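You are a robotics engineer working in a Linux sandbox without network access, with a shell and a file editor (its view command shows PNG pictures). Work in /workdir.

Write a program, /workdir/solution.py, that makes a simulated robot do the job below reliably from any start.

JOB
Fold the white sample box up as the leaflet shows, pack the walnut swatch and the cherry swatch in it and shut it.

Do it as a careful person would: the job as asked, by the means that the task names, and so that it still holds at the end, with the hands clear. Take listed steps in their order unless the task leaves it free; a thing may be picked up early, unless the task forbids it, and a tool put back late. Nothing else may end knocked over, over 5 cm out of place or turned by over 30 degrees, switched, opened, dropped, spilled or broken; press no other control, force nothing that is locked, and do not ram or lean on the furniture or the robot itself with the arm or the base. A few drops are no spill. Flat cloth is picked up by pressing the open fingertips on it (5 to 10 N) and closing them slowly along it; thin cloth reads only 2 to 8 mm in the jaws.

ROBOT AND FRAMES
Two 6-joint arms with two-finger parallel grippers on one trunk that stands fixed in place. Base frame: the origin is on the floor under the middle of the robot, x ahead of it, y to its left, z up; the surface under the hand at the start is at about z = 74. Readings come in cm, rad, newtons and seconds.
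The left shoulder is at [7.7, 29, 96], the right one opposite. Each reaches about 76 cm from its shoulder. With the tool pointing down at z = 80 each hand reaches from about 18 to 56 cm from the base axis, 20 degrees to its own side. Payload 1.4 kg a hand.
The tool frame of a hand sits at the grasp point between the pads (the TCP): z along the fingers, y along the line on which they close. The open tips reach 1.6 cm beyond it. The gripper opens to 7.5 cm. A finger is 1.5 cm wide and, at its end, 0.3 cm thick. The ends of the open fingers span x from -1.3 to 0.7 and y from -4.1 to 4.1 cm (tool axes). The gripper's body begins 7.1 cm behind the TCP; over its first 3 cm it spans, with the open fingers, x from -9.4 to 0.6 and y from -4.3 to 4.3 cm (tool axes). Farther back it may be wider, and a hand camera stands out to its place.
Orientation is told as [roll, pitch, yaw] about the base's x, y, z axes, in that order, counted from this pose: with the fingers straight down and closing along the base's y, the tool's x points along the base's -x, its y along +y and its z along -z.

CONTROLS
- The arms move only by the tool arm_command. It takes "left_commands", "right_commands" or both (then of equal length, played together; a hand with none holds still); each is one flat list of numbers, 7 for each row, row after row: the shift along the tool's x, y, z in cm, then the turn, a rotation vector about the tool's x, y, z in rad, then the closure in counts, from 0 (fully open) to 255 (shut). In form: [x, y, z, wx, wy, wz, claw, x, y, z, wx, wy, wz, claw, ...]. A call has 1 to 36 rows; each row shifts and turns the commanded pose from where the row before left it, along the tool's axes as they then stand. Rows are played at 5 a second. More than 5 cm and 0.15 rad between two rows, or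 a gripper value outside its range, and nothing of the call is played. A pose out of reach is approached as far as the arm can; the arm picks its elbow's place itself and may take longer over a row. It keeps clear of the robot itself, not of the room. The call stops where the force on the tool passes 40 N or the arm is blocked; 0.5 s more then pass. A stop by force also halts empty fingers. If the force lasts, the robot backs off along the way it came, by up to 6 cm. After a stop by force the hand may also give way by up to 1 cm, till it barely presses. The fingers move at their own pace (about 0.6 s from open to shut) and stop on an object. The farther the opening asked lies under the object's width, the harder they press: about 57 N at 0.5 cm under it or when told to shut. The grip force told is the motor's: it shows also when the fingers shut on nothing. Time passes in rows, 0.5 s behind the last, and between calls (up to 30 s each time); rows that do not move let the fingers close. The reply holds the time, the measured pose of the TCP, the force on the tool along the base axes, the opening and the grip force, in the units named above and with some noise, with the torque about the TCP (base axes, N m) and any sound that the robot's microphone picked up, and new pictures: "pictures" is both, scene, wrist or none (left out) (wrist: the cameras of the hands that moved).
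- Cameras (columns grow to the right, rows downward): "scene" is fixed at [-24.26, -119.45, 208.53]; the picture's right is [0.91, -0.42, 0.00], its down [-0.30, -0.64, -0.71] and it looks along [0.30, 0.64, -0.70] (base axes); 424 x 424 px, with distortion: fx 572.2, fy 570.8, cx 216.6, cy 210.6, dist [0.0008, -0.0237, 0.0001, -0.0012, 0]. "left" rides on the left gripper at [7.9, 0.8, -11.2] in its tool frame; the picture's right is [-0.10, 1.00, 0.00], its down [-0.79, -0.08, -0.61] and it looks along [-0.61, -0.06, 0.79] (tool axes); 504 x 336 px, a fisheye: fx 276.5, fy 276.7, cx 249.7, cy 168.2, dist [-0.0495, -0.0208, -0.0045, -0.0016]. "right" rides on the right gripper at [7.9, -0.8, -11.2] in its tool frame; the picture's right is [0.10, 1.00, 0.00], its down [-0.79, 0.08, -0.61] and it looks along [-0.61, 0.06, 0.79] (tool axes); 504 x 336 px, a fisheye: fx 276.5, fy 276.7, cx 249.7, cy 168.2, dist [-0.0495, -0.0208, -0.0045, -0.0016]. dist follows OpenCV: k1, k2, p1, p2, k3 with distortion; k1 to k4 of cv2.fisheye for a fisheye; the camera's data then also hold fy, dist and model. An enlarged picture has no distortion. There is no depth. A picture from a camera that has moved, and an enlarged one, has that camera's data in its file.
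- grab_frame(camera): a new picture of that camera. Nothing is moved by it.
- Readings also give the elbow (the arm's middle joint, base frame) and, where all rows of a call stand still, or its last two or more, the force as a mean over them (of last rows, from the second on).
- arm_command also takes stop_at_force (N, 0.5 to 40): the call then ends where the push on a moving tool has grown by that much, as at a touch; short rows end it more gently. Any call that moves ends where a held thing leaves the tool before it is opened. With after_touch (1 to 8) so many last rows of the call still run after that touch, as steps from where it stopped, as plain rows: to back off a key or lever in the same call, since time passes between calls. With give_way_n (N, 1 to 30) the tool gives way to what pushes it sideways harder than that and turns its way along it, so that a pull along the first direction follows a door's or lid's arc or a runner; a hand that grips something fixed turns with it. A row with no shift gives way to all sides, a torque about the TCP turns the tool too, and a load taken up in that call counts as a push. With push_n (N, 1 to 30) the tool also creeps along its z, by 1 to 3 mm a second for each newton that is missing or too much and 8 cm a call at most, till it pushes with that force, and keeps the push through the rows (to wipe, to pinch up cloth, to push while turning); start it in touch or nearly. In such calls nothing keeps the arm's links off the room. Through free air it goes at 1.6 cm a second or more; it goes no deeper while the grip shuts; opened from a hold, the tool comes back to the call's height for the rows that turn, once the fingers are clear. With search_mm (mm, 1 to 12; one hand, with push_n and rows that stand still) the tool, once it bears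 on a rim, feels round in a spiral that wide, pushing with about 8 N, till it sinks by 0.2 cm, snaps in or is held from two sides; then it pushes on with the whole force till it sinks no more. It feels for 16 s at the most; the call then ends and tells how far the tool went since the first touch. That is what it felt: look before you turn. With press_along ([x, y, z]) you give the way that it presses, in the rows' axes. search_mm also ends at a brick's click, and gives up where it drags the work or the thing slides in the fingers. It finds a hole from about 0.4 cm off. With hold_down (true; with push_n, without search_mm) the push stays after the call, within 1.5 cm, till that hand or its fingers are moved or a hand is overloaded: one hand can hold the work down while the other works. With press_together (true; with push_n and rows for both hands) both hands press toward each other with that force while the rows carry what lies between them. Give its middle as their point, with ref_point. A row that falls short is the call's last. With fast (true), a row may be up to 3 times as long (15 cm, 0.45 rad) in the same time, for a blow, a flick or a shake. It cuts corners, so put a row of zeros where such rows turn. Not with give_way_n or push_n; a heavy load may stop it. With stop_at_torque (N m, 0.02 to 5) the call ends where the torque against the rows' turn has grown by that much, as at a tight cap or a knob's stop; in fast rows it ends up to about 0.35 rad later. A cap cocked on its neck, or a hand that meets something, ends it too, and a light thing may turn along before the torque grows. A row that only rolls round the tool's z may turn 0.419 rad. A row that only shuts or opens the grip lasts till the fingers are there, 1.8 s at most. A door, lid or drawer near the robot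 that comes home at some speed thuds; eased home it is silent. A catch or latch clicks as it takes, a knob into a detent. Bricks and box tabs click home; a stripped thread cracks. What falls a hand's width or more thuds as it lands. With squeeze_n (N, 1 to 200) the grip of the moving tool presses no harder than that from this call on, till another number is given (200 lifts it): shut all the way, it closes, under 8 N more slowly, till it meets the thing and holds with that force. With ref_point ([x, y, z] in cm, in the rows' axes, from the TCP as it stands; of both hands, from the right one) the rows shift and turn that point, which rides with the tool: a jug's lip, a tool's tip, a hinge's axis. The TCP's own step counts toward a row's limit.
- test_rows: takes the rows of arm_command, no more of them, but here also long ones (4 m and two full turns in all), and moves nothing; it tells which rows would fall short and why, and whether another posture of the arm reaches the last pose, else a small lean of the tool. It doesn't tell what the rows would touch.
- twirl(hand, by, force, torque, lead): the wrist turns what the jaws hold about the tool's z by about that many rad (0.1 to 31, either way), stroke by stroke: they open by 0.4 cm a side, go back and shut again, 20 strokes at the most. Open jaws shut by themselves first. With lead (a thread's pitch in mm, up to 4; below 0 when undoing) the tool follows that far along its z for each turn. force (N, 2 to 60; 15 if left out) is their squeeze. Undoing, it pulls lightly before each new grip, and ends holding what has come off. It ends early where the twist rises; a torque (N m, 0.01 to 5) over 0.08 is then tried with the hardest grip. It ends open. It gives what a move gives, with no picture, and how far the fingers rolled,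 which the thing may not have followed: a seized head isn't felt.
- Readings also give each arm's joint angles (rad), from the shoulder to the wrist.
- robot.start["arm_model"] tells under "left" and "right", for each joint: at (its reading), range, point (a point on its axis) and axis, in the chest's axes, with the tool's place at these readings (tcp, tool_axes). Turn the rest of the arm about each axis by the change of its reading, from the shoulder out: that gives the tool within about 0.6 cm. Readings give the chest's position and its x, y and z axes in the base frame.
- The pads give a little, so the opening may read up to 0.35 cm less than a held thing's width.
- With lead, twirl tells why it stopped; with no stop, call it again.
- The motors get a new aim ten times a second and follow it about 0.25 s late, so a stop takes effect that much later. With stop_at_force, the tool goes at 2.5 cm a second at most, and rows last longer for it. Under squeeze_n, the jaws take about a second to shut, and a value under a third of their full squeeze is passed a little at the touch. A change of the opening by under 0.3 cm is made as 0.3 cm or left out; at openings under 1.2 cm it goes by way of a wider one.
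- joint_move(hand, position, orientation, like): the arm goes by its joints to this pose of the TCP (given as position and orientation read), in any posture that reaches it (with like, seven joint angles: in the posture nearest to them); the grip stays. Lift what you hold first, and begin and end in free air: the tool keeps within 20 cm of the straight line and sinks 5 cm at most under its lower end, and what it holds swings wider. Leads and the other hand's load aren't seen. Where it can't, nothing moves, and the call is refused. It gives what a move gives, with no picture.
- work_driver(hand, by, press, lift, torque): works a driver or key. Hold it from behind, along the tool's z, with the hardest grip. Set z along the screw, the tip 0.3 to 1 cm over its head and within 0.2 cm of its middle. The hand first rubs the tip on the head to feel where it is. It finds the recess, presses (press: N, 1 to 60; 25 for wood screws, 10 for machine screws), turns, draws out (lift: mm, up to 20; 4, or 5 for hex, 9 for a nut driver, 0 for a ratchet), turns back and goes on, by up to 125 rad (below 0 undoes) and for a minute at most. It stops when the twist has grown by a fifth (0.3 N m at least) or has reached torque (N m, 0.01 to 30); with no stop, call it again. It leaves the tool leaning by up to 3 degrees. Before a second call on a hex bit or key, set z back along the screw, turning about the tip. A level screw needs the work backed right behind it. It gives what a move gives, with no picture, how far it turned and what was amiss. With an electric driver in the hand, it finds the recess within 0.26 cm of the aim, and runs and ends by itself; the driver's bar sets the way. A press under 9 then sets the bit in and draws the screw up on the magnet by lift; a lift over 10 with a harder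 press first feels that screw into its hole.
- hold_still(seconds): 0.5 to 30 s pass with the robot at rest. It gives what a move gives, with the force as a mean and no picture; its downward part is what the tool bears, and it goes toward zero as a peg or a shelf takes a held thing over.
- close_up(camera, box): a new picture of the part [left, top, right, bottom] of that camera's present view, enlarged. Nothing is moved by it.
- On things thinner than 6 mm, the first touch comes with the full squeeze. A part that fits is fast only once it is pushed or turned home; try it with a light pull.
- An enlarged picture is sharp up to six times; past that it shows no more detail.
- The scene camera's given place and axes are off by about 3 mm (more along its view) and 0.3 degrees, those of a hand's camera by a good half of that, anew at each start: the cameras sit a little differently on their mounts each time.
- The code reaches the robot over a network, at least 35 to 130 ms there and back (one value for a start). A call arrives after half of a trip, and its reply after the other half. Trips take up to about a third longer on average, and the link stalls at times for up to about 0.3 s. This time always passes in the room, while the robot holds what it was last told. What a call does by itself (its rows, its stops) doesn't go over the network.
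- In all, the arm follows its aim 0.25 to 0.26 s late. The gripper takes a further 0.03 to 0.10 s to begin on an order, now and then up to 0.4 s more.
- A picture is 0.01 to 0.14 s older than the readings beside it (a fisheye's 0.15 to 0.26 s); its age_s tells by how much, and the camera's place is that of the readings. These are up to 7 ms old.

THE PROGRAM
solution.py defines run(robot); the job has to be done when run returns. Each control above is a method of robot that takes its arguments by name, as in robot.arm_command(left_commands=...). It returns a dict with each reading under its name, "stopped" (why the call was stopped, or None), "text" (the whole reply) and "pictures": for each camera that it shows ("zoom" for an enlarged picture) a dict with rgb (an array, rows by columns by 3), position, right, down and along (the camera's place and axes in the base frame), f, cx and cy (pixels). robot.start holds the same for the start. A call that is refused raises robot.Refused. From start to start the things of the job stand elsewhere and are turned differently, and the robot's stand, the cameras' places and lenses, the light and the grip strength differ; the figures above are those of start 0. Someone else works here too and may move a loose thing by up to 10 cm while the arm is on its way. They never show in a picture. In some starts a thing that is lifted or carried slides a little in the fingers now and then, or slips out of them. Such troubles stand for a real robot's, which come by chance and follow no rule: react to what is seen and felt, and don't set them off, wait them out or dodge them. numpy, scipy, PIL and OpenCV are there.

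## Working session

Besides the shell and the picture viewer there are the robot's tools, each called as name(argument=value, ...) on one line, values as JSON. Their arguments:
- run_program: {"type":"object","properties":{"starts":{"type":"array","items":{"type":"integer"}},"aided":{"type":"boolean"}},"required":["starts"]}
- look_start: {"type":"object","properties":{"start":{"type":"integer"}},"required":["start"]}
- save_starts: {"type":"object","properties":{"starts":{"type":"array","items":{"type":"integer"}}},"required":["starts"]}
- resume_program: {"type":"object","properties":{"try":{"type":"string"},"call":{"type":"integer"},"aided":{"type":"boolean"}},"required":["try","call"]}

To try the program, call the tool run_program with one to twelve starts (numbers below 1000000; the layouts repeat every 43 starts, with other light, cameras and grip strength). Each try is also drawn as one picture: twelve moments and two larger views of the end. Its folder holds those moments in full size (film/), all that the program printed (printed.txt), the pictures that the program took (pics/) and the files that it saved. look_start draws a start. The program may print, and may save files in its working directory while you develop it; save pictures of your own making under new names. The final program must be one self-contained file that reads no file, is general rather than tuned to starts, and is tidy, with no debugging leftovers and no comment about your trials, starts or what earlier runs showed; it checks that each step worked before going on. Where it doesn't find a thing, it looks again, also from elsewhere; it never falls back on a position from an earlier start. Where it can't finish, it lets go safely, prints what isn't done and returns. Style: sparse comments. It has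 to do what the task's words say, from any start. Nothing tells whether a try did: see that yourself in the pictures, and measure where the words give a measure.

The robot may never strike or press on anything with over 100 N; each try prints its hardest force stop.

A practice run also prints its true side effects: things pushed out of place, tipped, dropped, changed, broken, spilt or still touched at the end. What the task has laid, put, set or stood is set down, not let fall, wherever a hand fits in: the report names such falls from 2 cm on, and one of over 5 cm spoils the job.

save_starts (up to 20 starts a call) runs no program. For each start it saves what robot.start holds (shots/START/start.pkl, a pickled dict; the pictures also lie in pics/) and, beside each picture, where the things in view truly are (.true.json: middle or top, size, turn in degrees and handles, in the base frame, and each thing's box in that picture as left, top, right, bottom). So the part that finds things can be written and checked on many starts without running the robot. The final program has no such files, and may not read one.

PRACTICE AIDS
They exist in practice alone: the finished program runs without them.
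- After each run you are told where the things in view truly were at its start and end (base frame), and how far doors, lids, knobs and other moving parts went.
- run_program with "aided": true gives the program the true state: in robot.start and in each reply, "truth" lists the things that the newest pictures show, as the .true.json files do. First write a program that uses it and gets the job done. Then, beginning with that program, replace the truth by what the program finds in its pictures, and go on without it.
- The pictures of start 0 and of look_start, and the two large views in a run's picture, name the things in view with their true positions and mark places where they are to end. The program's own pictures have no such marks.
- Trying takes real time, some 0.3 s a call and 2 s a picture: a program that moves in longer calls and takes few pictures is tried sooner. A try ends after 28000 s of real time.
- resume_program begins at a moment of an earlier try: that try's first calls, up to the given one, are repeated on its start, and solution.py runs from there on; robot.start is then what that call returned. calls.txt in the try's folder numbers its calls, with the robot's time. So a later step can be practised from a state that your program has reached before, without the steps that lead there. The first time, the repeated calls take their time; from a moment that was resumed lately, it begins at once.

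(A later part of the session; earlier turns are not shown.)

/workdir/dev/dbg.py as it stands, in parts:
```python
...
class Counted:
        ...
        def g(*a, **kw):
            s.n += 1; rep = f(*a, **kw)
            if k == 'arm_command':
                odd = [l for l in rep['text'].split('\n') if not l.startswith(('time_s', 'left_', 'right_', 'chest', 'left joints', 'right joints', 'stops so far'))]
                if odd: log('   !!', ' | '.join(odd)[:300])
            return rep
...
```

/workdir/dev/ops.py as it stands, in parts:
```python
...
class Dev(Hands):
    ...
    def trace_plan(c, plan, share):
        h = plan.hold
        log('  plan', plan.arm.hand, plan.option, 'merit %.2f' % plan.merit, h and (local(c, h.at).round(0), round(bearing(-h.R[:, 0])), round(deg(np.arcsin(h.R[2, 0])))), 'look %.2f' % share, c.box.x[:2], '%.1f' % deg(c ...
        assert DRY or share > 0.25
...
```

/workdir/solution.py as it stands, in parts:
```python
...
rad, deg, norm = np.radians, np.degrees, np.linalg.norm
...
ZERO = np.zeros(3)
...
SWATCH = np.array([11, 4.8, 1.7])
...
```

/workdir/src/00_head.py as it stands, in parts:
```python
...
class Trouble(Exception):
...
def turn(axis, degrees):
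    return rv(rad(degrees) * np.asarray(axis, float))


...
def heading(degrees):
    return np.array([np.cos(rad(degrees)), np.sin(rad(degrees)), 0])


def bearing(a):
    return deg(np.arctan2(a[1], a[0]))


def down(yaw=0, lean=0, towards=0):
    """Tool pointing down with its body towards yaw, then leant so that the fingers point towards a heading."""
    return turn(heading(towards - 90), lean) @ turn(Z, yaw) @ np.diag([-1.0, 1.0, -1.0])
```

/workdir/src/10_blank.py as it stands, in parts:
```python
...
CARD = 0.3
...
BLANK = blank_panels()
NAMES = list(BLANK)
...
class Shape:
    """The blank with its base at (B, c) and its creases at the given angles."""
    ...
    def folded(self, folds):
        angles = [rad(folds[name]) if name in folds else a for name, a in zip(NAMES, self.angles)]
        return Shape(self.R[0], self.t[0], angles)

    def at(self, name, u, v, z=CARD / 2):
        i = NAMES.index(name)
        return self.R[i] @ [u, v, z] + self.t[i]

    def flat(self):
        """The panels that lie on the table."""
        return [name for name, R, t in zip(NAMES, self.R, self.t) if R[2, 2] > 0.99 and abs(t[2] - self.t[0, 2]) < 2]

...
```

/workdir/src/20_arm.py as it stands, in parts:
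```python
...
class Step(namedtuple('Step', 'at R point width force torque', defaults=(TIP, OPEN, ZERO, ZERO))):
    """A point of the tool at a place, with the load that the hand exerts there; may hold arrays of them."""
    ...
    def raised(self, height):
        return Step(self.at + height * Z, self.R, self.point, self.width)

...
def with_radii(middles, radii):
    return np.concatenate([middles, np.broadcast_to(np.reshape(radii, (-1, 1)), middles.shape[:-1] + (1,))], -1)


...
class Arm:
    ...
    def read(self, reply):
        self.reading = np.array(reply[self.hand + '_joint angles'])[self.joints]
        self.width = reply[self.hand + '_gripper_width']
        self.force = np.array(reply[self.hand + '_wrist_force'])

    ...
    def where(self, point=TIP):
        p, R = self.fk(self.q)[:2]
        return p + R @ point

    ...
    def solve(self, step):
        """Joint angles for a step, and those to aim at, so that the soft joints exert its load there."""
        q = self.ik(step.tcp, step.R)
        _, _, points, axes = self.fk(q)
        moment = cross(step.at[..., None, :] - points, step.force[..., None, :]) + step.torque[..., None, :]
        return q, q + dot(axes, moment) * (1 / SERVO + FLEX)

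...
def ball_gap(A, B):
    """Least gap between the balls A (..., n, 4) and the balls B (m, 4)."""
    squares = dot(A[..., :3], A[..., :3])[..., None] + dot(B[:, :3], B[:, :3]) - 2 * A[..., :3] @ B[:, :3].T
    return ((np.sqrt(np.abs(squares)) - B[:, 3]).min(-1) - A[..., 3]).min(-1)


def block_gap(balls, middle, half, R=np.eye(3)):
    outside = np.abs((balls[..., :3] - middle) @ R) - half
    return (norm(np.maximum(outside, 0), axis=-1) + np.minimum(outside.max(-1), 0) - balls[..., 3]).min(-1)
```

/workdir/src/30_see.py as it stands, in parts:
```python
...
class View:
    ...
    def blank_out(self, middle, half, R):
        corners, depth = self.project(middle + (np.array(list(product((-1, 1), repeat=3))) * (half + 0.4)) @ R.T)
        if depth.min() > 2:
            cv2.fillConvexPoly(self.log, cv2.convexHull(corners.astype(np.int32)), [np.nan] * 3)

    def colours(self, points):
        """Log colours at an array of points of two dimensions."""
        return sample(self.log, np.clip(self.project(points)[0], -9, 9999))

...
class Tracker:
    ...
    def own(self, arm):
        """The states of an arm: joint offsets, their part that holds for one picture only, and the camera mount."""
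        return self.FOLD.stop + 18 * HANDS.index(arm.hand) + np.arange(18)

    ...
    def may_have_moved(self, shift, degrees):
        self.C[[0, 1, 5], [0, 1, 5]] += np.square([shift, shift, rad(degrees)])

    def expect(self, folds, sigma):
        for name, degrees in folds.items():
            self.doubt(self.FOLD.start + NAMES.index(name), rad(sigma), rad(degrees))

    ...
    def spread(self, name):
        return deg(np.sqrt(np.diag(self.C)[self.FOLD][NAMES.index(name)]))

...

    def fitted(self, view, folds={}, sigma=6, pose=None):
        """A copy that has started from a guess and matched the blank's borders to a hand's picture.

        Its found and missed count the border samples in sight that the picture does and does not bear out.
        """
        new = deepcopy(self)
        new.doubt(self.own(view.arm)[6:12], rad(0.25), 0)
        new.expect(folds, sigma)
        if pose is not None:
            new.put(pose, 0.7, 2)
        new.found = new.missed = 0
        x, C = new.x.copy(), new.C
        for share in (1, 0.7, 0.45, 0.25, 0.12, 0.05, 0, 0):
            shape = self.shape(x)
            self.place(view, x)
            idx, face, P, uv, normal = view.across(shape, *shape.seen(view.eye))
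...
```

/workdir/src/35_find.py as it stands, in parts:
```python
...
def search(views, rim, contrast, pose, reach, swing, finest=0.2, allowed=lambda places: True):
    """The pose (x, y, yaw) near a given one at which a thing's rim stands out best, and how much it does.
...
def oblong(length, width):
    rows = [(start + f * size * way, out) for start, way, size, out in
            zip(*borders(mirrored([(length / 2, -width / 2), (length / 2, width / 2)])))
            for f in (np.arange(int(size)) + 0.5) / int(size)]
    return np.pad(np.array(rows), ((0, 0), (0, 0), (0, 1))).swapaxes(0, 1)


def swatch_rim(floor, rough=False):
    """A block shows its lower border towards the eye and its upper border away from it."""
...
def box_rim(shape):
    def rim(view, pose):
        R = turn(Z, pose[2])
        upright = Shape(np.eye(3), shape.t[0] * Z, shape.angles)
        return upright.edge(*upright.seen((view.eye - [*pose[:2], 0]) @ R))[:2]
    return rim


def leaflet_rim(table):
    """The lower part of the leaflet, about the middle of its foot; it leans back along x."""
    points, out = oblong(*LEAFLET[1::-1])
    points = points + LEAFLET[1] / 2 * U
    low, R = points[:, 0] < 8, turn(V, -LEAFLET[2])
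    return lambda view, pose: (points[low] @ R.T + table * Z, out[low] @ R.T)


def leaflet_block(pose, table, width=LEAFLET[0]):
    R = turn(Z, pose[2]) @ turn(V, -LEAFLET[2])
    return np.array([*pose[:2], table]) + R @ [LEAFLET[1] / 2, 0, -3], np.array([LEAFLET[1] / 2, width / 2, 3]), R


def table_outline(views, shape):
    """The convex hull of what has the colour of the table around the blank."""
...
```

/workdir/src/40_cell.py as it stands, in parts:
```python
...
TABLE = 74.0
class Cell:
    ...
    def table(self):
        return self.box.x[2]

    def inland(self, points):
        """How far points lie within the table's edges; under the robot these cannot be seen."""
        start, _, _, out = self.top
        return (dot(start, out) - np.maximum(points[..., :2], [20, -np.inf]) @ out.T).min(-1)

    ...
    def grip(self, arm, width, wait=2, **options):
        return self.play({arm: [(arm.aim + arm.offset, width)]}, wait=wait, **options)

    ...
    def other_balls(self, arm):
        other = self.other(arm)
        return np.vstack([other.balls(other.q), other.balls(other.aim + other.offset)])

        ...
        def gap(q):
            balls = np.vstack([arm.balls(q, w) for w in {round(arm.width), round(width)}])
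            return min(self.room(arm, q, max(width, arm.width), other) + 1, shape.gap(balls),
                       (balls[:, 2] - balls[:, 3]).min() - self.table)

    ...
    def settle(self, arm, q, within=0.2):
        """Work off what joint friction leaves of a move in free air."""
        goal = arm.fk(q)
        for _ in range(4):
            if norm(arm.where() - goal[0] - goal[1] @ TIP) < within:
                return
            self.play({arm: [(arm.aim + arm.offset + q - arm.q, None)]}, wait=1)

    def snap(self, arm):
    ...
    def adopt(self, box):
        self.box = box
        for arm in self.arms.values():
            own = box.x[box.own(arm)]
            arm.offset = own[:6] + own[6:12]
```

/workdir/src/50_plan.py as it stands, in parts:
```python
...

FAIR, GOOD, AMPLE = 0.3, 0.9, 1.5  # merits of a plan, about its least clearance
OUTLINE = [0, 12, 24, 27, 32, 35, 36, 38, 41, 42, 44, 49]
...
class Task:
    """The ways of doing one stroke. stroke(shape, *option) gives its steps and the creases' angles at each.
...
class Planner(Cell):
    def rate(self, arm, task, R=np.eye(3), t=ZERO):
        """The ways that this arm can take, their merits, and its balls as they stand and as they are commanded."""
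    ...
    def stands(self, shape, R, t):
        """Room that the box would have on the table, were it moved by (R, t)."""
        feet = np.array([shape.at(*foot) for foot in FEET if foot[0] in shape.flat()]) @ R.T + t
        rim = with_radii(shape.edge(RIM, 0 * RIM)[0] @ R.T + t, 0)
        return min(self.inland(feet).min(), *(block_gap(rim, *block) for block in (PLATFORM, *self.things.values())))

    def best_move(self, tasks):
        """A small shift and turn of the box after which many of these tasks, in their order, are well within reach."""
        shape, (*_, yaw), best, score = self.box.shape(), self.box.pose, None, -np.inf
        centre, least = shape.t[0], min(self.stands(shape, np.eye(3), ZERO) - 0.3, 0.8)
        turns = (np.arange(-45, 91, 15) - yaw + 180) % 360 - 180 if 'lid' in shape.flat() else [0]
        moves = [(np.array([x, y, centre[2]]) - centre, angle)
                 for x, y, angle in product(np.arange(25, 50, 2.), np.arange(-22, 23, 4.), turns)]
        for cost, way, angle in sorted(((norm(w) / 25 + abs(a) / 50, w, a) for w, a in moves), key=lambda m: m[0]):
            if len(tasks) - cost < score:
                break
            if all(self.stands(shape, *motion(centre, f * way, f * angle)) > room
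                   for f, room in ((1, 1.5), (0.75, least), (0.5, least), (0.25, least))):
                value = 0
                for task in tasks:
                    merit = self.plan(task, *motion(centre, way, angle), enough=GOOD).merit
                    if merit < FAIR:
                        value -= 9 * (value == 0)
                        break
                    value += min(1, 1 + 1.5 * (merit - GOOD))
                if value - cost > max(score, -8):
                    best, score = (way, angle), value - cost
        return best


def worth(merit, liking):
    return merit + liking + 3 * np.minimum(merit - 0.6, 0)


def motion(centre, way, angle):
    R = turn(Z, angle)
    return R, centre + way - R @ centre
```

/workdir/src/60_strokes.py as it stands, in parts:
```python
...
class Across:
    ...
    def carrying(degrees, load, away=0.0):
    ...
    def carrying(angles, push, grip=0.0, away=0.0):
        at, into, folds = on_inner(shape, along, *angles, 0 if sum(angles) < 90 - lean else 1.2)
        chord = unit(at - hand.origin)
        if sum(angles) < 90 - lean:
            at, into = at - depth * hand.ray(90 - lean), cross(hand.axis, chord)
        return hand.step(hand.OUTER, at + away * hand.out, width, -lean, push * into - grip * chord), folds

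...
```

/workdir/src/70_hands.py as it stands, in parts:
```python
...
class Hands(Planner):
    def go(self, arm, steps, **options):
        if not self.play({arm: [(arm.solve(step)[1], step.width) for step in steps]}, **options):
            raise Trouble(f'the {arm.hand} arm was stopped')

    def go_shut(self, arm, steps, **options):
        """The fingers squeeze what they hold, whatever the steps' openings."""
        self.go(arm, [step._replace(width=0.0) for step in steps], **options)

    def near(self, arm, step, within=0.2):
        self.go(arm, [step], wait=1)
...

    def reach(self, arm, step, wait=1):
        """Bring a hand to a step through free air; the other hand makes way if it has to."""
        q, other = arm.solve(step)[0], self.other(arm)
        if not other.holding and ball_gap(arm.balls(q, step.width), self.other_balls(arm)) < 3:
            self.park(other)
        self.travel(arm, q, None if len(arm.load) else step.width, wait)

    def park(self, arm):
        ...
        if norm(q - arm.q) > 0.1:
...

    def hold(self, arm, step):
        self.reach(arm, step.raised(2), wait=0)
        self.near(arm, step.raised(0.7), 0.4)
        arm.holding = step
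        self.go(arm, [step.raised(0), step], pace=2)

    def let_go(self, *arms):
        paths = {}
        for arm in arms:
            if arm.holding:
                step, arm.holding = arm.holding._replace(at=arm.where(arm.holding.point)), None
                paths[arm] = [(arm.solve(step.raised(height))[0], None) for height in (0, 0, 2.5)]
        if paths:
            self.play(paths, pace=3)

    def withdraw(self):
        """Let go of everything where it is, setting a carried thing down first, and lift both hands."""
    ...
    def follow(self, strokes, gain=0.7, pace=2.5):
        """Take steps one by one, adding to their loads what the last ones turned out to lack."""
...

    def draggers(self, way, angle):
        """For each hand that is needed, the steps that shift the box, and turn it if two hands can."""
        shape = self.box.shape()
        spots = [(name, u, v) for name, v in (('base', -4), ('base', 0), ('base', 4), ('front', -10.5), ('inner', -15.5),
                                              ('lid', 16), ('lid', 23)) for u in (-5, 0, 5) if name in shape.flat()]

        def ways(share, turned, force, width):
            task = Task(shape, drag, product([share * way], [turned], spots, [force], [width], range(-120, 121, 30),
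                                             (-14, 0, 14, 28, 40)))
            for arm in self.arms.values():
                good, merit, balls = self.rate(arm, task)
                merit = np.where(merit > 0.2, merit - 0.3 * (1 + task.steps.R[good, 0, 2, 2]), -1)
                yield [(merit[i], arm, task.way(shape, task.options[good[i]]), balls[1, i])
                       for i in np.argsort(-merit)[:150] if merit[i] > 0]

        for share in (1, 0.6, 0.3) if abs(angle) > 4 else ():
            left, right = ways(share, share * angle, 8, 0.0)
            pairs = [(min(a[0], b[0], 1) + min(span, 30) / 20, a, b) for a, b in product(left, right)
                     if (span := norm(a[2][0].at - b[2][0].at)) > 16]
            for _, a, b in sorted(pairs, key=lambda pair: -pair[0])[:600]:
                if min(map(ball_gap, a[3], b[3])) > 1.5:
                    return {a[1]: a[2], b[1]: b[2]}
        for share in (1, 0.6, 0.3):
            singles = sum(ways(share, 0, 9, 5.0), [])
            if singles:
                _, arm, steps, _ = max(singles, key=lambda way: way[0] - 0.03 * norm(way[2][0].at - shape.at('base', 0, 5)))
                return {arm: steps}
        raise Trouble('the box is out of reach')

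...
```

```bash
cd /workdir && python3 - <<'EOF'
import re
def sub(path, old, new):
    s=open(path).read(); assert s.count(old)==1,(path,old,s.count(old)); open(path,'w').write(s.replace(old,new))

# planner: lines of tasks
s=open('src/50_plan.py').read()
a=s.index('    def best_move'); b=s.index('def worth')
s=s[:a]+'''    def ease(self, tasks, R=np.eye(3), t=ZERO):
        """The merit of the hardest of these tasks."""
        merit = GOOD
        for task in tasks:
            merit = min(merit, self.plan(task, R, t, enough=merit).merit) if merit > BARE else -1
        return merit

    def best_move(self, lines):
        """A small shift and turn of the box that brings the first line of tasks well within reach, and more if it can."""
        shape, (*_, yaw), best, score = self.box.shape(), self.box.pose, None, -np.inf
        centre, least = shape.t[0], min(self.stands(shape, np.eye(3), ZERO) - 0.3, 0.8)
        turns = (np.arange(-45, 76, 15) - yaw + 180) % 360 - 180 if 'lid' in shape.flat() else [0]
        moves = [(np.array([x, y, centre[2]]) - centre, angle)
                 for x, y, angle in product(np.arange(25, 50, 2.), np.arange(-22, 23, 4.), turns)]
        for cost, way, angle in sorted(((norm(w) / 25 + abs(a) / 50, w, a) for w, a in moves), key=lambda m: m[0]):
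            if 0.5 * (len(lines) - 1) - cost < score:
                break
            if all(self.stands(shape, *motion(centre, f * way, f * angle)) > room
                   for f, room in ((1, 1.5), (0.75, least), (0.5, least), (0.25, least))):
                merit = self.ease(lines[0], *motion(centre, way, angle))
                value = 2.5 * (merit - GOOD) - cost
                if merit > BARE and value + 0.5 * (len(lines) - 1) > score:
                    value += sum(0.5 * (self.ease(line, *motion(centre, way, angle)) > FAIR + 0.2) for line in lines[1:])
                    if value > score:
                        best, score = (way, angle), value
        if best is None:
            raise Trouble('there is no place for the box where both hands reach it')
        return best


'''+s[b:]
s=s.replace("FAIR, GOOD, AMPLE = 0.3, 0.9, 1.5","BARE, FAIR, GOOD, AMPLE = 0.1, 0.45, 0.9, 1.5")
open('src/50_plan.py','w').write(s)

# hands: reach falls back on parking the other arm; hold, draggers and slide move to a later class
s=open('src/70_hands.py').read()
a=s.index('    def hold('); b=s.index('    def let_go'); s=s[:a]+s[b:]
a=s.index('    def draggers'); s=s[:a].rstrip()+'\n\n\n'
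s=s.replace('''        q, other = arm.solve(step)[0], self.other(arm)
        if not other.holding and ball_gap(arm.balls(q, step.width), self.other_balls(arm)) < 3:
            self.park(other)
''','''        q, other = arm.solve(step)[0], self.other(arm)
        way = np.linspace(arm.q, q, 8)
        if not other.holding and ball_gap(arm.balls(way, step.width), self.other_balls(arm)).min() < 2:
            self.park(other)
''')
open('src/70_hands.py','w').write(s)

sub('src/30_see.py','''        self.C[[0, 1, 5], [0, 1, 5]] += np.square([shift, shift, rad(degrees)])
''','''        raised = self.FOLD.start + np.flatnonzero(np.abs(self.x[self.FOLD]) > 0.1)
        self.C[[0, 1, 5], [0, 1, 5]] += np.square([shift, shift, rad(degrees)])
        self.C[raised, raised] += rad(1) ** 2
''')
EOF
cat > src/75_eyes.py <<'EOF'
# Looking

class Swatch:
    def __init__(self, pose, floor, shade):
        self.pose, self.floor, self.shade = pose, floor, shade

    @property
    def block(self):
        return np.array([*self.pose[:2], self.floor + SWATCH[2] / 2]), SWATCH / 2, turn(Z, self.pose[2])


def swatch_border(pose, floor):
    return oblong(*SWATCH[:2])[0] @ turn(Z, pose[2]).T + [*pose[:2], floor]


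def evidence(box):
    return box.found - box.missed


def sound(box):
    return box.found > 40 and box.found > 1.3 * box.missed


class Eyes(Hands):
    fresh = False  # nothing has touched the box since it was last seen as a whole

    def look(self, arm, *guesses, reach=13):
        """Fit the box to a new picture from each guess of its creases, and seek it if it is not where it was."""
        self.view = view = self.snap(arm)
        guesses = guesses or [{}]
        box = max((self.box.fitted(view, folds) for folds in guesses), key=evidence)
        if box.found < 2.5 * box.missed and reach:
            self.box.place(view, self.box.x)
            pose, _ = search([view], box_rim(self.box.shape().folded(guesses[0])), paler, self.box.pose, reach, 30, 0.4)
            moved = max((self.box.fitted(view, folds, pose) for folds in guesses), key=evidence)
            box = moved if sound(moved) and evidence(moved) > max(evidence(box), 0) + 30 else box
        self.trace_look(view, box, guesses)  # DEV
        if sound(box):
            self.adopt(box)
        self.box.place(view, self.box.x)
        return box

    def confirm(self, arm):
        """Check from where a hand is that the box still stands as planned with."""
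        before = self.box.pose
        self.box.may_have_moved(0.3, 1)
        box = self.look(arm)
        if norm((self.box.pose - before) * [1, 1, 0.2]) > 2 or box.missed > max(box.found, 30) and not self.fresh:
            raise Trouble('the box is not where it was')

    def gazes(self, target, distance=27):
        """Bring a camera to one place after the other from which it sees a point; yields its arm."""
        shape, tried = self.box.shape(), []
        ways = product([target], (distance, distance - 5, distance + 5), range(-120, 121, 30), (0, 15, 30, 45))
        task = Task(shape, gaze, ways)
        for _ in range(3):
            choices = []
            for arm in self.arms.values():
                good, merit, _ = self.rate(arm, task)
                for i in good[merit > GOOD]:
                    step, = task.way(shape, task.options[i])
                    eye = step.tcp + step.R @ [7.9, 0, -11.2]
                    cost = norm(arm.solve(step)[0] - arm.q) + abs(task.options[i][1] - distance) / 10
                    cost += task.options[i][3] / 40 + sum(max(0, 3 - norm(eye - before) / 5) for before in tried)
                    choices.append((cost, arm, step, eye))
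            if choices:
                _, arm, step, eye = min(choices, key=lambda choice: choice[0])
                tried.append(eye)
                self.let_go(*self.arms.values())
                self.park(self.other(arm))
                self.reach(arm, step, wait=2)
                yield arm

    def inspect(self, *guesses, arm=None):
        """Find out where the box is and how its creases stand: from where a hand is, else from better places."""
        name = next(iter(guesses[0])) if guesses else 'base'
        self.box.expect(guesses[0] if guesses else {}, 6)
        self.box.may_have_moved(0.4, 1.5)
        self.fresh = False
        if arm and (box := self.look(arm, *guesses)).found > max(60, 2.5 * box.missed) and box.spread(name) < 2:
            return
        shape = self.box.shape()
        for arm in self.gazes((shape.at(name, *np.mean(BLANK[name][3][0], 0)) + shape.t[0]) / 2):
            if sound(self.look(arm, *guesses)):
                self.fresh = True
                return
        raise Trouble('the box cannot be made out')

    def survey(self):
        """Find the blank, the leaflet, the table's edges and the swatches."""
        self.things['leaflet'] = leaflet_block([45, 0, 0], TABLE, 200)
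        self.box.put([38, 10, 0], 20, 90)
        views = []
        for x, y, z, yaw, lean in ((30, 26, 104, -12, 38), (35, 14, 96, 70, 8), (33, 22, 97, 20, 25)):
            for arm in sorted(self.arms.values(), key=lambda arm: -arm.side * arm.where()[1]):
                if y < 20:
                    self.park(self.other(arm))
                R = down(arm.side * yaw, lean, arm.side * yaw)
                self.reach(arm, Step(np.array([x, arm.side * y, z]), R, ZERO), wait=2)
                views.append(self.snap(arm))
            fits = []
            for view in (view for view in views if view.arm.hand == 'left'):
                pose, _ = search([view], box_rim(self.box.shape()), paler, self.box.pose, 28, 180, 0.4)
                fits.append(self.box.fitted(view, pose=pose))
            if len(views) > 2 and max(map(evidence, fits)) > 120:
                break
        else:
            raise Trouble('the blank was not found')
        self.box.put(max(fits, key=evidence).pose, 2, 5)
        for view in views * 2:
            if sound(box := self.box.fitted(view)):
                self.adopt(box)
        for view in views:
            self.box.place(view, self.box.x * ~np.isin(np.arange(len(self.box.x)), self.box.own(view.arm)[6:12]))
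        shape = self.box.shape()
        self.top = table_outline(views, shape)
        pose, merit = search(views, leaflet_rim(self.table), paler, np.array([60, 15, 0]), 30, 45, 0.4,
                             lambda places: shape.gap(with_radii(places[:, None] + self.table * Z, 0)) > 2)
        self.things['leaflet'] = leaflet_block(pose, self.table, LEAFLET[0] if merit > 0.3 else 200)
        self.trace_survey(views, pose, merit)  # DEV
        self.find_swatches(views)

    def spot(self, view, pose, reach, floor):
        """The likeliest swatch near a pose in a view, apart from the known ones; None if there is none."""
        def allowed(places):
            apart = [block_gap(with_radii(places[:, None] + s.block[0] * Z, 0), *s.block) > 2 for s in self.swatches]
            return np.all([self.inland(places) > 1, places[:, 0] > 16, *apart], 0)

        for swatch in self.swatches:
            view.blank_out(*swatch.block)
        pose, _ = search([view], swatch_rim(floor, True), redder, pose, reach, 90, 0.4, allowed)
        pose, merit = search([view], swatch_rim(floor), redder, pose, 1.5, 12, 0.1)
        self.trace_spot(view, pose, merit)  # DEV
        if merit > 0.62:
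            points, out = swatch_rim(floor)(view, pose)
            inside = (points - 0.5 * out) @ turn(Z, pose[2]).T + [*pose[:2], 0]
            return Swatch(pose, floor, np.nanmedian(view.colours(inside[None]) @ [1, 0, -1]))

    def note(self, swatch):
        self.swatches.append(swatch)
        self.things[swatch] = swatch.block

    def forget(self, swatch):
        self.swatches.remove(swatch)
        del self.things[swatch]

    def find_swatches(self, views=(), first=()):
        """Look till both swatches are known."""
        def more():
            yield from sorted(views, key=lambda view: view.arm.side)
            for x, y in (*first, (52, -16), (30, -20), (48, 5), (45, -35), (28, 5), (40, 30), (62, -10), (25, -35)):
                arm = next(self.gazes(np.array([x, y, self.table]), 30), None)
                if arm:
                    self.look(arm)
                    yield self.view

        views_left = more()
        while len(self.swatches) < 2:
            view = next(views_left, None)
            if view is None:
                raise Trouble('a swatch was not found')
            while len(self.swatches) < 2 and (swatch := self.spot(view, np.array([42, -5, 0]), 40, self.table)):
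                self.note(swatch)


EOF
cat > src/78_move.py <<'EOF'
# Moving the box and the swatches

class Mover(Eyes):

    def hold(self, arm, step):
        self.reach(arm, step.raised(2.5), wait=2)
        self.confirm(arm)
        self.press(arm, step)

    def press(self, arm, step):
        self.near(arm, step.raised(0.7), 0.4)
        arm.holding = step
        self.go(arm, [step.raised(0), step], pace=2)

    def draggers(self, way, angle):
        """For each hand that is needed, the steps that shift the box, and turn it if two hands can."""
        shape = self.box.shape()
        spots = [(name, u, v) for name, v in (('base', -4), ('base', 0), ('base', 4), ('front', -10.5), ('inner', -15.5),
                                              ('lid', 16), ('lid', 23)) for u in (-5, 0, 5) if name in shape.flat()]

        def ways(share, turned, force, width):
            task = Task(shape, drag, product([share * way], [turned], spots, [force], [width], range(-120, 121, 30),
                                             (-14, 0, 14, 28, 40)))
            for arm in self.arms.values():
                good, merit, balls = self.rate(arm, task)
                merit = np.where(merit > 0.2, merit - 0.3 * (1 + task.steps.R[good, 0, 2, 2]), -1)
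                yield [(merit[i], arm, task.way(shape, task.options[good[i]]), balls[1, i])
                       for i in np.argsort(-merit)[:150] if merit[i] > 0]

        for share in (1, 0.6, 0.3) if abs(angle) > 4 else ():
            left, right = ways(share, share * angle, 8, 0.0)
            pairs = [(min(a[0], b[0], 1) + min(span, 30) / 20, a, b) for a, b in product(left, right)
                     if (span := norm(a[2][0].at - b[2][0].at)) > 16]
            for _, a, b in sorted(pairs, key=lambda pair: -pair[0])[:600]:
                if min(map(ball_gap, a[3], b[3])) > 1.5:
                    return {a[1]: a[2], b[1]: b[2]}
        for share in (1, 0.6, 0.3):
            singles = sum(ways(share, 0, 9, 5.0), [])
            if singles:
                _, arm, steps, _ = max(singles, key=lambda way: way[0] - 0.03 * norm(way[2][0].at - shape.at('base', 0, 5)))
                return {arm: steps}
        raise Trouble('the box is out of reach')

    def slide(self, way, angle):
        """Drag the box; returns a hand that is above it."""
        strokes, centre = self.draggers(way, angle), self.box.shape().t[0]
        for arm, steps in strokes.items():
            if len(strokes) == 1:
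                self.park(self.other(arm))
            self.hold(arm, steps[0])
        try:
            self.follow({arm: steps[1:] for arm, steps in strokes.items()}, pace=1)
        finally:
            before = np.array([steps[0].at for steps in strokes.values()])
            after = np.array([arm.where(steps[0].point) for arm, steps in strokes.items()])
            angle = (bearing(after[-1] - after[0]) - bearing(before[-1] - before[0]) + 180) % 360 - 180
            way = after.mean(0) + turn(Z, angle) @ (centre - before.mean(0)) - centre
            self.box.x[[0, 1, 5]] += 0.85 * np.array([*way[:2], rad(angle)])
            self.box.may_have_moved(0.5 + 0.07 * norm(way), 3)
        self.let_go(*strokes)
        return arm

    def relocate(self, lines):
        way, angle = self.best_move(lines)
        goal = self.box.pose + [*way[:2], angle]
        self.trace_move(goal)  # DEV
        for _ in range(8):
            x, y, angle = goal - self.box.pose
            if np.hypot(x, y) < 1 and abs(angle) < 4:
                break
            self.inspect(arm=self.slide(np.array([x, y, 0]), angle))

    def vacant(self, pose):
        """Room that a swatch would have on the table."""
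        balls = with_radii(swatch_border(pose, self.table), 0)
        return min(self.inland(balls).min(), self.box.shape().gap(balls),
                   *(block_gap(balls, *block) for block in self.things.values()))

    def nudge(self, swatch):
        """Drag a swatch that cannot be gripped where it lies to where it can."""
        top = Shape(np.eye(3), np.array([*swatch.pose[:2], swatch.floor + SWATCH[2] - CARD]), np.zeros(len(NAMES)))
        least = min(self.vacant(swatch.pose) - 0.2, 1.5)
        ways = [7 * heading(degrees) for degrees in range(0, 360, 20)]
        ways = [way for way in ways if all(self.vacant(swatch.pose + f * way) > least for f in (0.5, 1))]
        task = Task(top, drag, product(ways or [ZERO], [0], [('base', 0, 0)], [7], [2.0], range(-90, 91, 30), (0, 14, 28, 40)),
                    liking=lambda way, *rest: -norm((swatch.pose + way)[:2] - [40, -25]) / 3)
        plan = self.plan(task)
        if not ways or plan.merit < BARE:
            raise Trouble('a swatch is out of reach')
        steps = task.way(top, plan.option)
        self.reach(plan.arm, steps[0].raised(2.5))
        self.press(plan.arm, steps[0])
        self.follow({plan.arm: steps[1:]}, pace=1)
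        self.let_go(plan.arm)
        return steps[-1].at[:2]

    def carry(self, swatch, goals):
        """Carry a swatch to the best of the goals (pose, floor, height of the approach); returns where it went."""
        shape = self.box.shape()
        task = carrying(shape, swatch, goals)
        merit, arm, option, _ = self.plan(task)
        if merit < FAIR:
            return self.nudge(swatch)
        self.park(self.other(arm))
        self.reach(arm, task.way(shape, option)[0], wait=2)
        self.look(arm)
        seen = self.spot(self.view, swatch.pose, 4, swatch.floor)
        turned = seen and (seen.pose[2] - swatch.pose[2] + 90) % 180 - 90
        if not seen or norm(seen.pose[:2] - swatch.pose[:2]) > 2.5 or abs(turned) > 12:
            return swatch.pose[:2]
        seen.pose[2] = swatch.pose[2] + turned
        _, over, pick, above, close, put = task.way(shape, (seen, *option[1:]))
        self.near(arm, over)
        self.go(arm, [pick], pace=2, wait=1)
        self.grip(arm, 0, wait=0, squeeze_n=30)
        if abs(arm.width - SWATCH[1] + 0.15) > 0.45:
            raise Trouble('a swatch was missed')
        middles = seen.block[0] + np.multiply.outer([-4.6, -2.3, 0, 2.3, 4.6], heading(seen.pose[2]))
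        arm.load = with_radii((middles - pick.tcp) @ pick.R, SWATCH[2] / 2)
        self.go_shut(arm, [over], pace=2)
        self.reach(arm, above)
        self.go_shut(arm, [close], wait=1)
        self.settle(arm, arm.solve(close)[0])
        self.go_shut(arm, [put._replace(force=-3 * Z)], pace=2, wait=1)
        arm.load = arm.load[:0]
        self.go(arm, [put, put], wait=1, squeeze_n=200)
        self.go(arm, [put.raised(7)], pace=3, wait=2)
        self.look(arm)
        pose, floor, _ = option[1]
        if seen := self.spot(self.view, pose, 3, floor):
            self.note(seen)
        return pose[:2]

    def deliver(self, there, goals):
        """Carry the swatches, walnut first, till each is there."""
        for _ in range(10):
            left = [swatch for swatch in self.swatches if not there(swatch)]
            if not left:
                return
            swatch = min(left, key=lambda swatch: swatch.shade)
            self.forget(swatch)
            try:
                place = self.carry(swatch, goals())
            except (Trouble, self.robot.Refused) as trouble:
                self.trace_trouble(trouble)  # DEV
                place = min((arm.where()[:2] for arm in self.arms.values()), key=lambda p: norm(p - swatch.pose[:2]))
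                self.withdraw()
            self.find_swatches(first=[place])
        raise Trouble('a swatch could not be carried')

    def clear_table(self):
        """Lay the swatches aside, so that the box can be moved about."""
        def goals():
            poses = [np.array([x, y, 0]) for x, y in product(range(30, 55, 2), (-37, -34, -31, -22, -14))]
            poses = sorted((pose for pose in poses if self.vacant(pose) > 2), key=lambda p: p[1] + abs(p[0] - 50) / 3)
            return [(pose, self.table, 3.5) for pose in poses[:3] + poses[3::len(poses) // 3 + 1]]

        self.deliver(lambda swatch: swatch_border(swatch.pose, 0)[:, 1].max() < -26, goals)

    def packed(self, swatch):
        shape = self.box.shape()
        u, v, _ = ((swatch_border(swatch.pose, 0) - shape.t[0]) @ shape.R[0]).T
        return np.abs(u).max() < 9 and -6.8 < v.min() and v.max() < 8.4

    def pack(self):
        def goals():
            shape = self.box.shape()
            poses = [np.array([*shape.at('base', u, 1.0)[:2], self.box.pose[2] + 90]) for u in (3.7, -3.7)]
            poses.sort(key=lambda pose: -min(norm(pose[:2] - swatch.pose[:2]) for swatch in self.swatches))
            return [(pose, self.table + CARD, 7) for pose in poses[:1 if any(map(self.packed, self.swatches)) else 2]]

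        self.inspect()
        self.deliver(self.packed, goals)


EOF
cat > src/80_job.py <<'EOF'
# The job

Chore = namedtuple('Chore', 'do task outcomes')  # the first outcome is the one hoped for


def chore(do, task, *details, outcomes):
    return Chore(do, lambda shape: task(shape, *details), outcomes)


class Job(Mover):

    def work(self, lines, names):
        """Do the chores that lines(name) says are left, those of a name in one place, moving the box as needed."""
        tries, begun = Counter(), None
        while pending := {name: line for name in sorted(names, key=lambda name: name != begun) if (line := lines(name))}:
            tasks = {}
            for name, line in pending.items():
                shape, tasks[name] = self.box.shape(), []
                for _, task, outcomes in line:
                    tasks[name].append(task(shape))
                    shape = shape.folded(outcomes[0])
            name = next((name for name in tasks if self.ease(tasks[name]) > (BARE if name == begun else FAIR)), None)
            begun = name or next(iter(tasks))
            do, _, outcomes = pending[name][0] if name else (None, None, [{}])
            tries[begun, do] += 1
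            if tries[begun, do] > 5:
                raise Trouble(f'the {begun} would not stay folded' if name else f'the {begun} is out of reach')
            unchanged = {crease: self.box.angle(crease) for crease in outcomes[0]}
            try:
                if name:
                    task = tasks[name][0]
                    task.liking += self.random.normal(0, 0.1 * (tries[name, do] - 1), len(task.liking))
                    plan = self.plan(task)
                    self.trace_plan(name, do, plan)  # DEV
                    do(task, plan)
                    self.let_go(*self.arms.values())
                    self.inspect(*outcomes, unchanged, arm=plan.arm)
                else:
                    self.relocate(list(tasks.values()))
            except (Trouble, self.robot.Refused) as trouble:
                self.trace_trouble(trouble)  # DEV
                self.withdraw()
                self.inspect(unchanged, *outcomes)
            self.trace_done()  # DEV

    def prepare(self, task, plan):
        """Set the helping hand and bring the working one to its first step; gives it with its steps."""
        arm, other, shape = plan.arm, self.other(plan.arm), self.box.shape()
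        if plan.help is None:
            self.park(other)
        elif not other.holding:
            self.hold(other, task.helper.way(shape, plan.help)[0])
        self.reach(arm, task.way(shape, plan.option)[0], wait=2)
        self.confirm(arm)
        return arm, task.way(self.box.shape(), plan.option)

    def pinch_up(self, task, plan):
        arm, steps = self.prepare(task, plan)
        self.near(arm, steps[1])
        self.go(arm, steps[2:4], pace=2)
        self.grip(arm, 0, wait=1, squeeze_n=18)
        shift = (arm.where(steps[4].point) - steps[4].at) * [1, 1, 0]
        steps = [step._replace(at=step.at + shift) for step in steps]
        self.go_shut(arm, steps[4:9], pace=3)
        self.go(arm, steps[9:], pace=3, wait=2, squeeze_n=200)

    def carry_over(self, task, plan):
        arm, steps = self.prepare(task, plan)
        self.near(arm, steps[1])
        self.go(arm, steps[2:3])
        self.follow({arm: steps[3:-4]}, gain=0.5 if task.stroke is raise_front else 0.7)
        self.go(arm, steps[-4:], pace=3, wait=1)

    def turn_ear(self, task, plan):
        arm, steps = self.prepare(task, plan)
        if self.box.angle(plan.option[0]) < 70:
            self.near(arm, steps[1])
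            self.follow({arm: steps[2:9]}, gain=0.5)
            self.go(arm, steps[9:12], pace=3)
        self.go(arm, steps[12:14], pace=3)
        self.follow({arm: steps[14:15] * 2})
        self.go(arm, steps[15:], pace=3, wait=2)

    def roll_over(self, task, plan):
        arm, steps = self.prepare(task, plan)
        self.clicks = 0
        self.near(arm, steps[1])
        self.follow({arm: steps[2:-3]}, gain=0.5)
        for squeeze in (25, 35, 50):
            if arm.width > 1.15:
                self.go_shut(arm, steps[-3:-2], wait=5, squeeze_n=squeeze)
        self.go(arm, steps[-2:-1], wait=1, squeeze_n=200)
        self.go(arm, steps[-1:], pace=3, wait=2)

    def lock(self, task, plan):
        arm, steps = self.prepare(task, plan)
        if self.box.angle('top') < 84:
            self.near(arm, steps[1])
            for step in steps[2:4]:
                self.go_shut(arm, [step], pace=1.5, wait=4, squeeze_n=12)
            self.go(arm, steps[4:5], wait=1, squeeze_n=200)
            self.go(arm, steps[5:6], pace=3, wait=2)
            self.confirm(arm)
            steps = task.way(self.box.shape(), plan.option)
        self.go(arm, steps[6:7], wait=2)
        self.near(arm, steps[7], 0.15)
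        for step in steps[8:12]:
            self.go(arm, [step], pace=1.5, wait=2)
        self.go(arm, steps[12:], pace=3, wait=2)

    def lift(self, task, plan):
        arm, steps = self.prepare(task, plan)
        self.near(arm, steps[1], 0.3)
        self.grip(arm, 0, wait=0, squeeze_n=9)
        self.follow({arm: steps[3:-4]}, gain=0.4)
        self.go(arm, steps[-4:-2], pace=2.5)
        self.go(arm, steps[-2:], pace=2.5, wait=2, squeeze_n=200)

    def swing(self, task, plan):
        arm, steps = self.prepare(task, plan)
        self.go(arm, steps[1:2], wait=1)
        self.follow({arm: steps[2:-4]}, gain=0.4)
        self.go(arm, steps[-4:], pace=2.5, wait=2)

    def shut(self, task, plan):
        other, half = self.other(plan.arm), {'lid': 63, 'back': 90, 'tuck': self.box.angle('tuck')}
        self.reach(other, task.helper.way(self.box.shape(), plan.help)[0], wait=2)
        self.confirm(other)
        tuck = task.helper.way(self.box.shape().folded(half), plan.help)
        self.near(other, tuck[1])
        self.go(other, tuck[2:3])
        other.holding = tuck[2]
        arm, swing = self.prepare(task, plan)
        self.go(arm, swing[1:2], wait=1)
        self.follow({arm: swing[2:11]}, gain=0.4)
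        other.holding = None
        self.go(other, [tuck[1], *tuck[3:6]], wait=2)
        self.box.expect(half, 4)
        self.box.may_have_moved(0.5, 2)
        self.look(other, half, reach=0)
        if self.box.angle('back') + self.box.angle('lid') < 140:
            raise Trouble('the lid has slipped off the fingers')
        shape = self.box.shape()
        swing, tuck, v = task.way(shape, plan.option), task.helper.way(shape, plan.help), shape.R[0, :, 1]
        self.near(other, tuck[6])
        self.follow({other: tuck[7:9]}, gain=0.5)
        self.go(arm, swing[11:14], pace=3)
        self.near(arm, swing[14])
        backing = [swing[15]._replace(force=-v * (v @ step.force)) for step in tuck[9:-2]]
        self.follow({other: tuck[9:-3], arm: backing[:-1]}, gain=0.5)
        self.follow({other: tuck[-3:-2], arm: backing[-1:]}, pace=2)
        self.go(other, tuck[-2:], pace=2, wait=1)
        self.go(arm, swing[14:12:-1], wait=2)

    def press_flush(self, task, plan):
        arm, steps = self.prepare(task, plan)
        self.go(arm, steps[1:2], pace=3, wait=1)
        self.follow({arm: steps[2:-2]}, gain=0.4, pace=1.5)
        self.go(arm, steps[-2:], pace=2, wait=3)

    def flap_chores(self, name):
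        limit, enough, rests = FLAPS[name.split()[-1]]
        ears = [ear for ear in EARS if BLANK[ear][0] == name]
        outcomes = [{name: rest} | dict.fromkeys(ears, bent) for rest, bent in rests]
        line = [chore(self.pinch_up, nipping, name, outcomes=[{name: 14}]),
                chore(self.carry_over, sweeping, name, limit, outcomes=outcomes)]
        return line[np.searchsorted([RAISED, enough], self.box.angle(name)):]

    def ear_chores(self, name):
        side = BLANK[name][0]
        done = self.box.angle(name) > 70 and (self.box.angle(side) > 78 or 'back' in name)
        outcomes = [{name: ear, side: wall} for ear, wall in ((90, 87), (90, 68), (60, 85), (25, 85))]
        return [] if done else [chore(self.turn_ear, turning_in, name, outcomes=outcomes)]

    def front_chores(self, name):
        def folds(*angles):
            return [dict(zip(FRONT, three)) for three in angles]

        line = [chore(self.pinch_up, nipping, 'inner', outcomes=[{'inner': 12}]),
                chore(self.carry_over, fronting, raise_front, outcomes=folds((47, 36, 18), (25, 20, 15))),
                chore(self.roll_over, fronting, roll_front, outcomes=folds((90, 70, 109), (90, 90, 89), (70, 60, 45))),
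                chore(self.lock, locking, outcomes=folds((90, 90, 89), (90, 75, 104), (70, 60, 55)))]
        front, top, inner = (self.box.angle(name) for name in FRONT)
        if name == 'inner':
            return line[:int(inner < RAISED)]
        if front + top + inner > 245:
            return [] if self.clicks >= 2 and top > 83 else line[3:]
        return line[2 if front > 30 else int(front + top + inner > RAISED):]

    def lid_chores(self, name):
        def folds(*angles):
            return [dict(zip(LID, some)) for some in angles]

        line = [chore(self.lift, lifting, outcomes=folds((13, 2))),
                chore(self.swing, swinging, False, outcomes=folds((34, 3), (20, 2))),
                chore(self.shut, swinging, True, outcomes=folds((87, 82, 90), (88, 92, 87), (38, 38, 62), (38, 20, 55))),
                chore(self.press_flush, closing, outcomes=folds((88, 93, 87), (87, 82, 90), (38, 38, 62)))]
        back, lid = self.box.angle('back'), self.box.angle('lid')
        stage = np.searchsorted([RAISED, 25, 160, 178], back + lid)
        if name == 'back wall':
            return line[stage:3] if stage < 2 else []
        return line[stage:]

    def steps(self):
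        """Yields what is to be done next, and does it."""
        yield 'finding the things'
        self.survey()
        self.clear_table()
        yield 'folding the box'
        self.work(self.front_chores, ['inner'])
        self.work(self.flap_chores, SIDES)
        self.work(self.ear_chores, EARS)
        self.work(self.front_chores, ['front wall'])
        self.work(self.flap_chores, WINGS + ['tuck'])
        self.work(self.lid_chores, ['back wall'])
        yield 'packing the swatches'
        self.pack()
        yield 'shutting the lid'
        self.work(self.lid_chores, ['lid'])


RAISED = 7
FLAPS = {'side': (180, 78, ((86, -18), (88, -38), (70, 0), (50, 0), (30, 0))),
         'wing': (180, 86, ((93, 0), (75, 0), (55, 0), (35, 0))),
         'tuck': (108, 40, ((53, 0), (35, 0)))}  # how far to bend, where it must stay, where it and its ears may stay


def run(robot):
    job, step = Job(robot), None
    try:
        for step in job.steps():
            pass
    except (Trouble, robot.Refused) as trouble:
        print(f'Not done from {step} on: {trouble}.')
        with suppress(Trouble, robot.Refused):
            job.withdraw()
    for arm in job.arms.values():
        with suppress(Trouble, robot.Refused):
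            job.park(arm)
EOF
python3 - <<'EOF'
def sub(path, old, new):
    s=open(path).read(); assert s.count(old)==1,(path,old,s.count(old)); open(path,'w').write(s.replace(old,new))
sub('/workdir/src/30_see.py',"def fitted(self, view, folds={}, sigma=6, pose=None):","def fitted(self, view, folds={}, pose=None):")
sub('/workdir/src/30_see.py',"new.expect(folds, sigma)","new.expect(folds, 6)")
sub('/workdir/src/75_eyes.py',"name = next(iter(guesses[0])) if guesses else 'base'","name = next(iter(guesses[0] if guesses else {}), 'base')")
EOF
```

```text
(no output)
```

```bash
cd /workdir && df -h . | tail -1; ls runs/062_start11/pics runs/063_start1/pics | head -30; head -5 runs/063_start1/calls.txt | cut -c1-200; python3 -c "
import pickle; g=pickle.load(open('dev/geo.pkl','rb')); print(g[0], g[28])"; cat runs/063_start1/printed.txt | head; mkdir -p old/dev_v3 && mv dev/e[0-9]*.py dev/x?.py dev/ops.py dev/tasks.py dev/maps.py dev/base0.py dev/bot.py dev/box.py dev/cam.py dev/kin.py dev/fit.py dev/body.py old/dev_v3/ && cp dev/dbg.py dev/dry.py old/dev_v3/; ls dev
```

```text
/dev/vda        252G  2.1G   80G   3% /
runs/062_start11/pics:
657_zoom.json
657_zoom.png

runs/063_start1/pics:
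000_left.json
000_left.png
000_right.json
000_right.png
000_scene.json
000_scene.png
002_zoom.json
002_zoom.png
004_zoom.json
004_zoom.png
007_zoom.json
007_zoom.png
009_zoom.json
009_zoom.png
012_zoom.json
012_zoom.png
014_zoom.json
014_zoom.png
019_zoom.json
019_zoom.png
023_zoom.json
023_zoom.png
026_zoom.json
026_zoom.png
1 1.6 s arm_command
2 1.6 s close_up
3 4.4 s arm_command
4 4.4 s close_up
5 6.2 s arm_command
{'leaflet': array([57.30833333, 22.70833333,  6.75307289]), 'near': np.float64(15.0), 'right': np.float64(-46.0)} {'leaflet': array([54.28333333, 11.69166667, -1.57048207]), 'near': np.float64(16.0), 'right': np.float64(3.0)}
M.pkl
dbg.py
dry.py
env.py
f1.py
f2.py
f3.py
f4.py
geo.pkl
p1.py
p2.py
p3.py
p4.py
```

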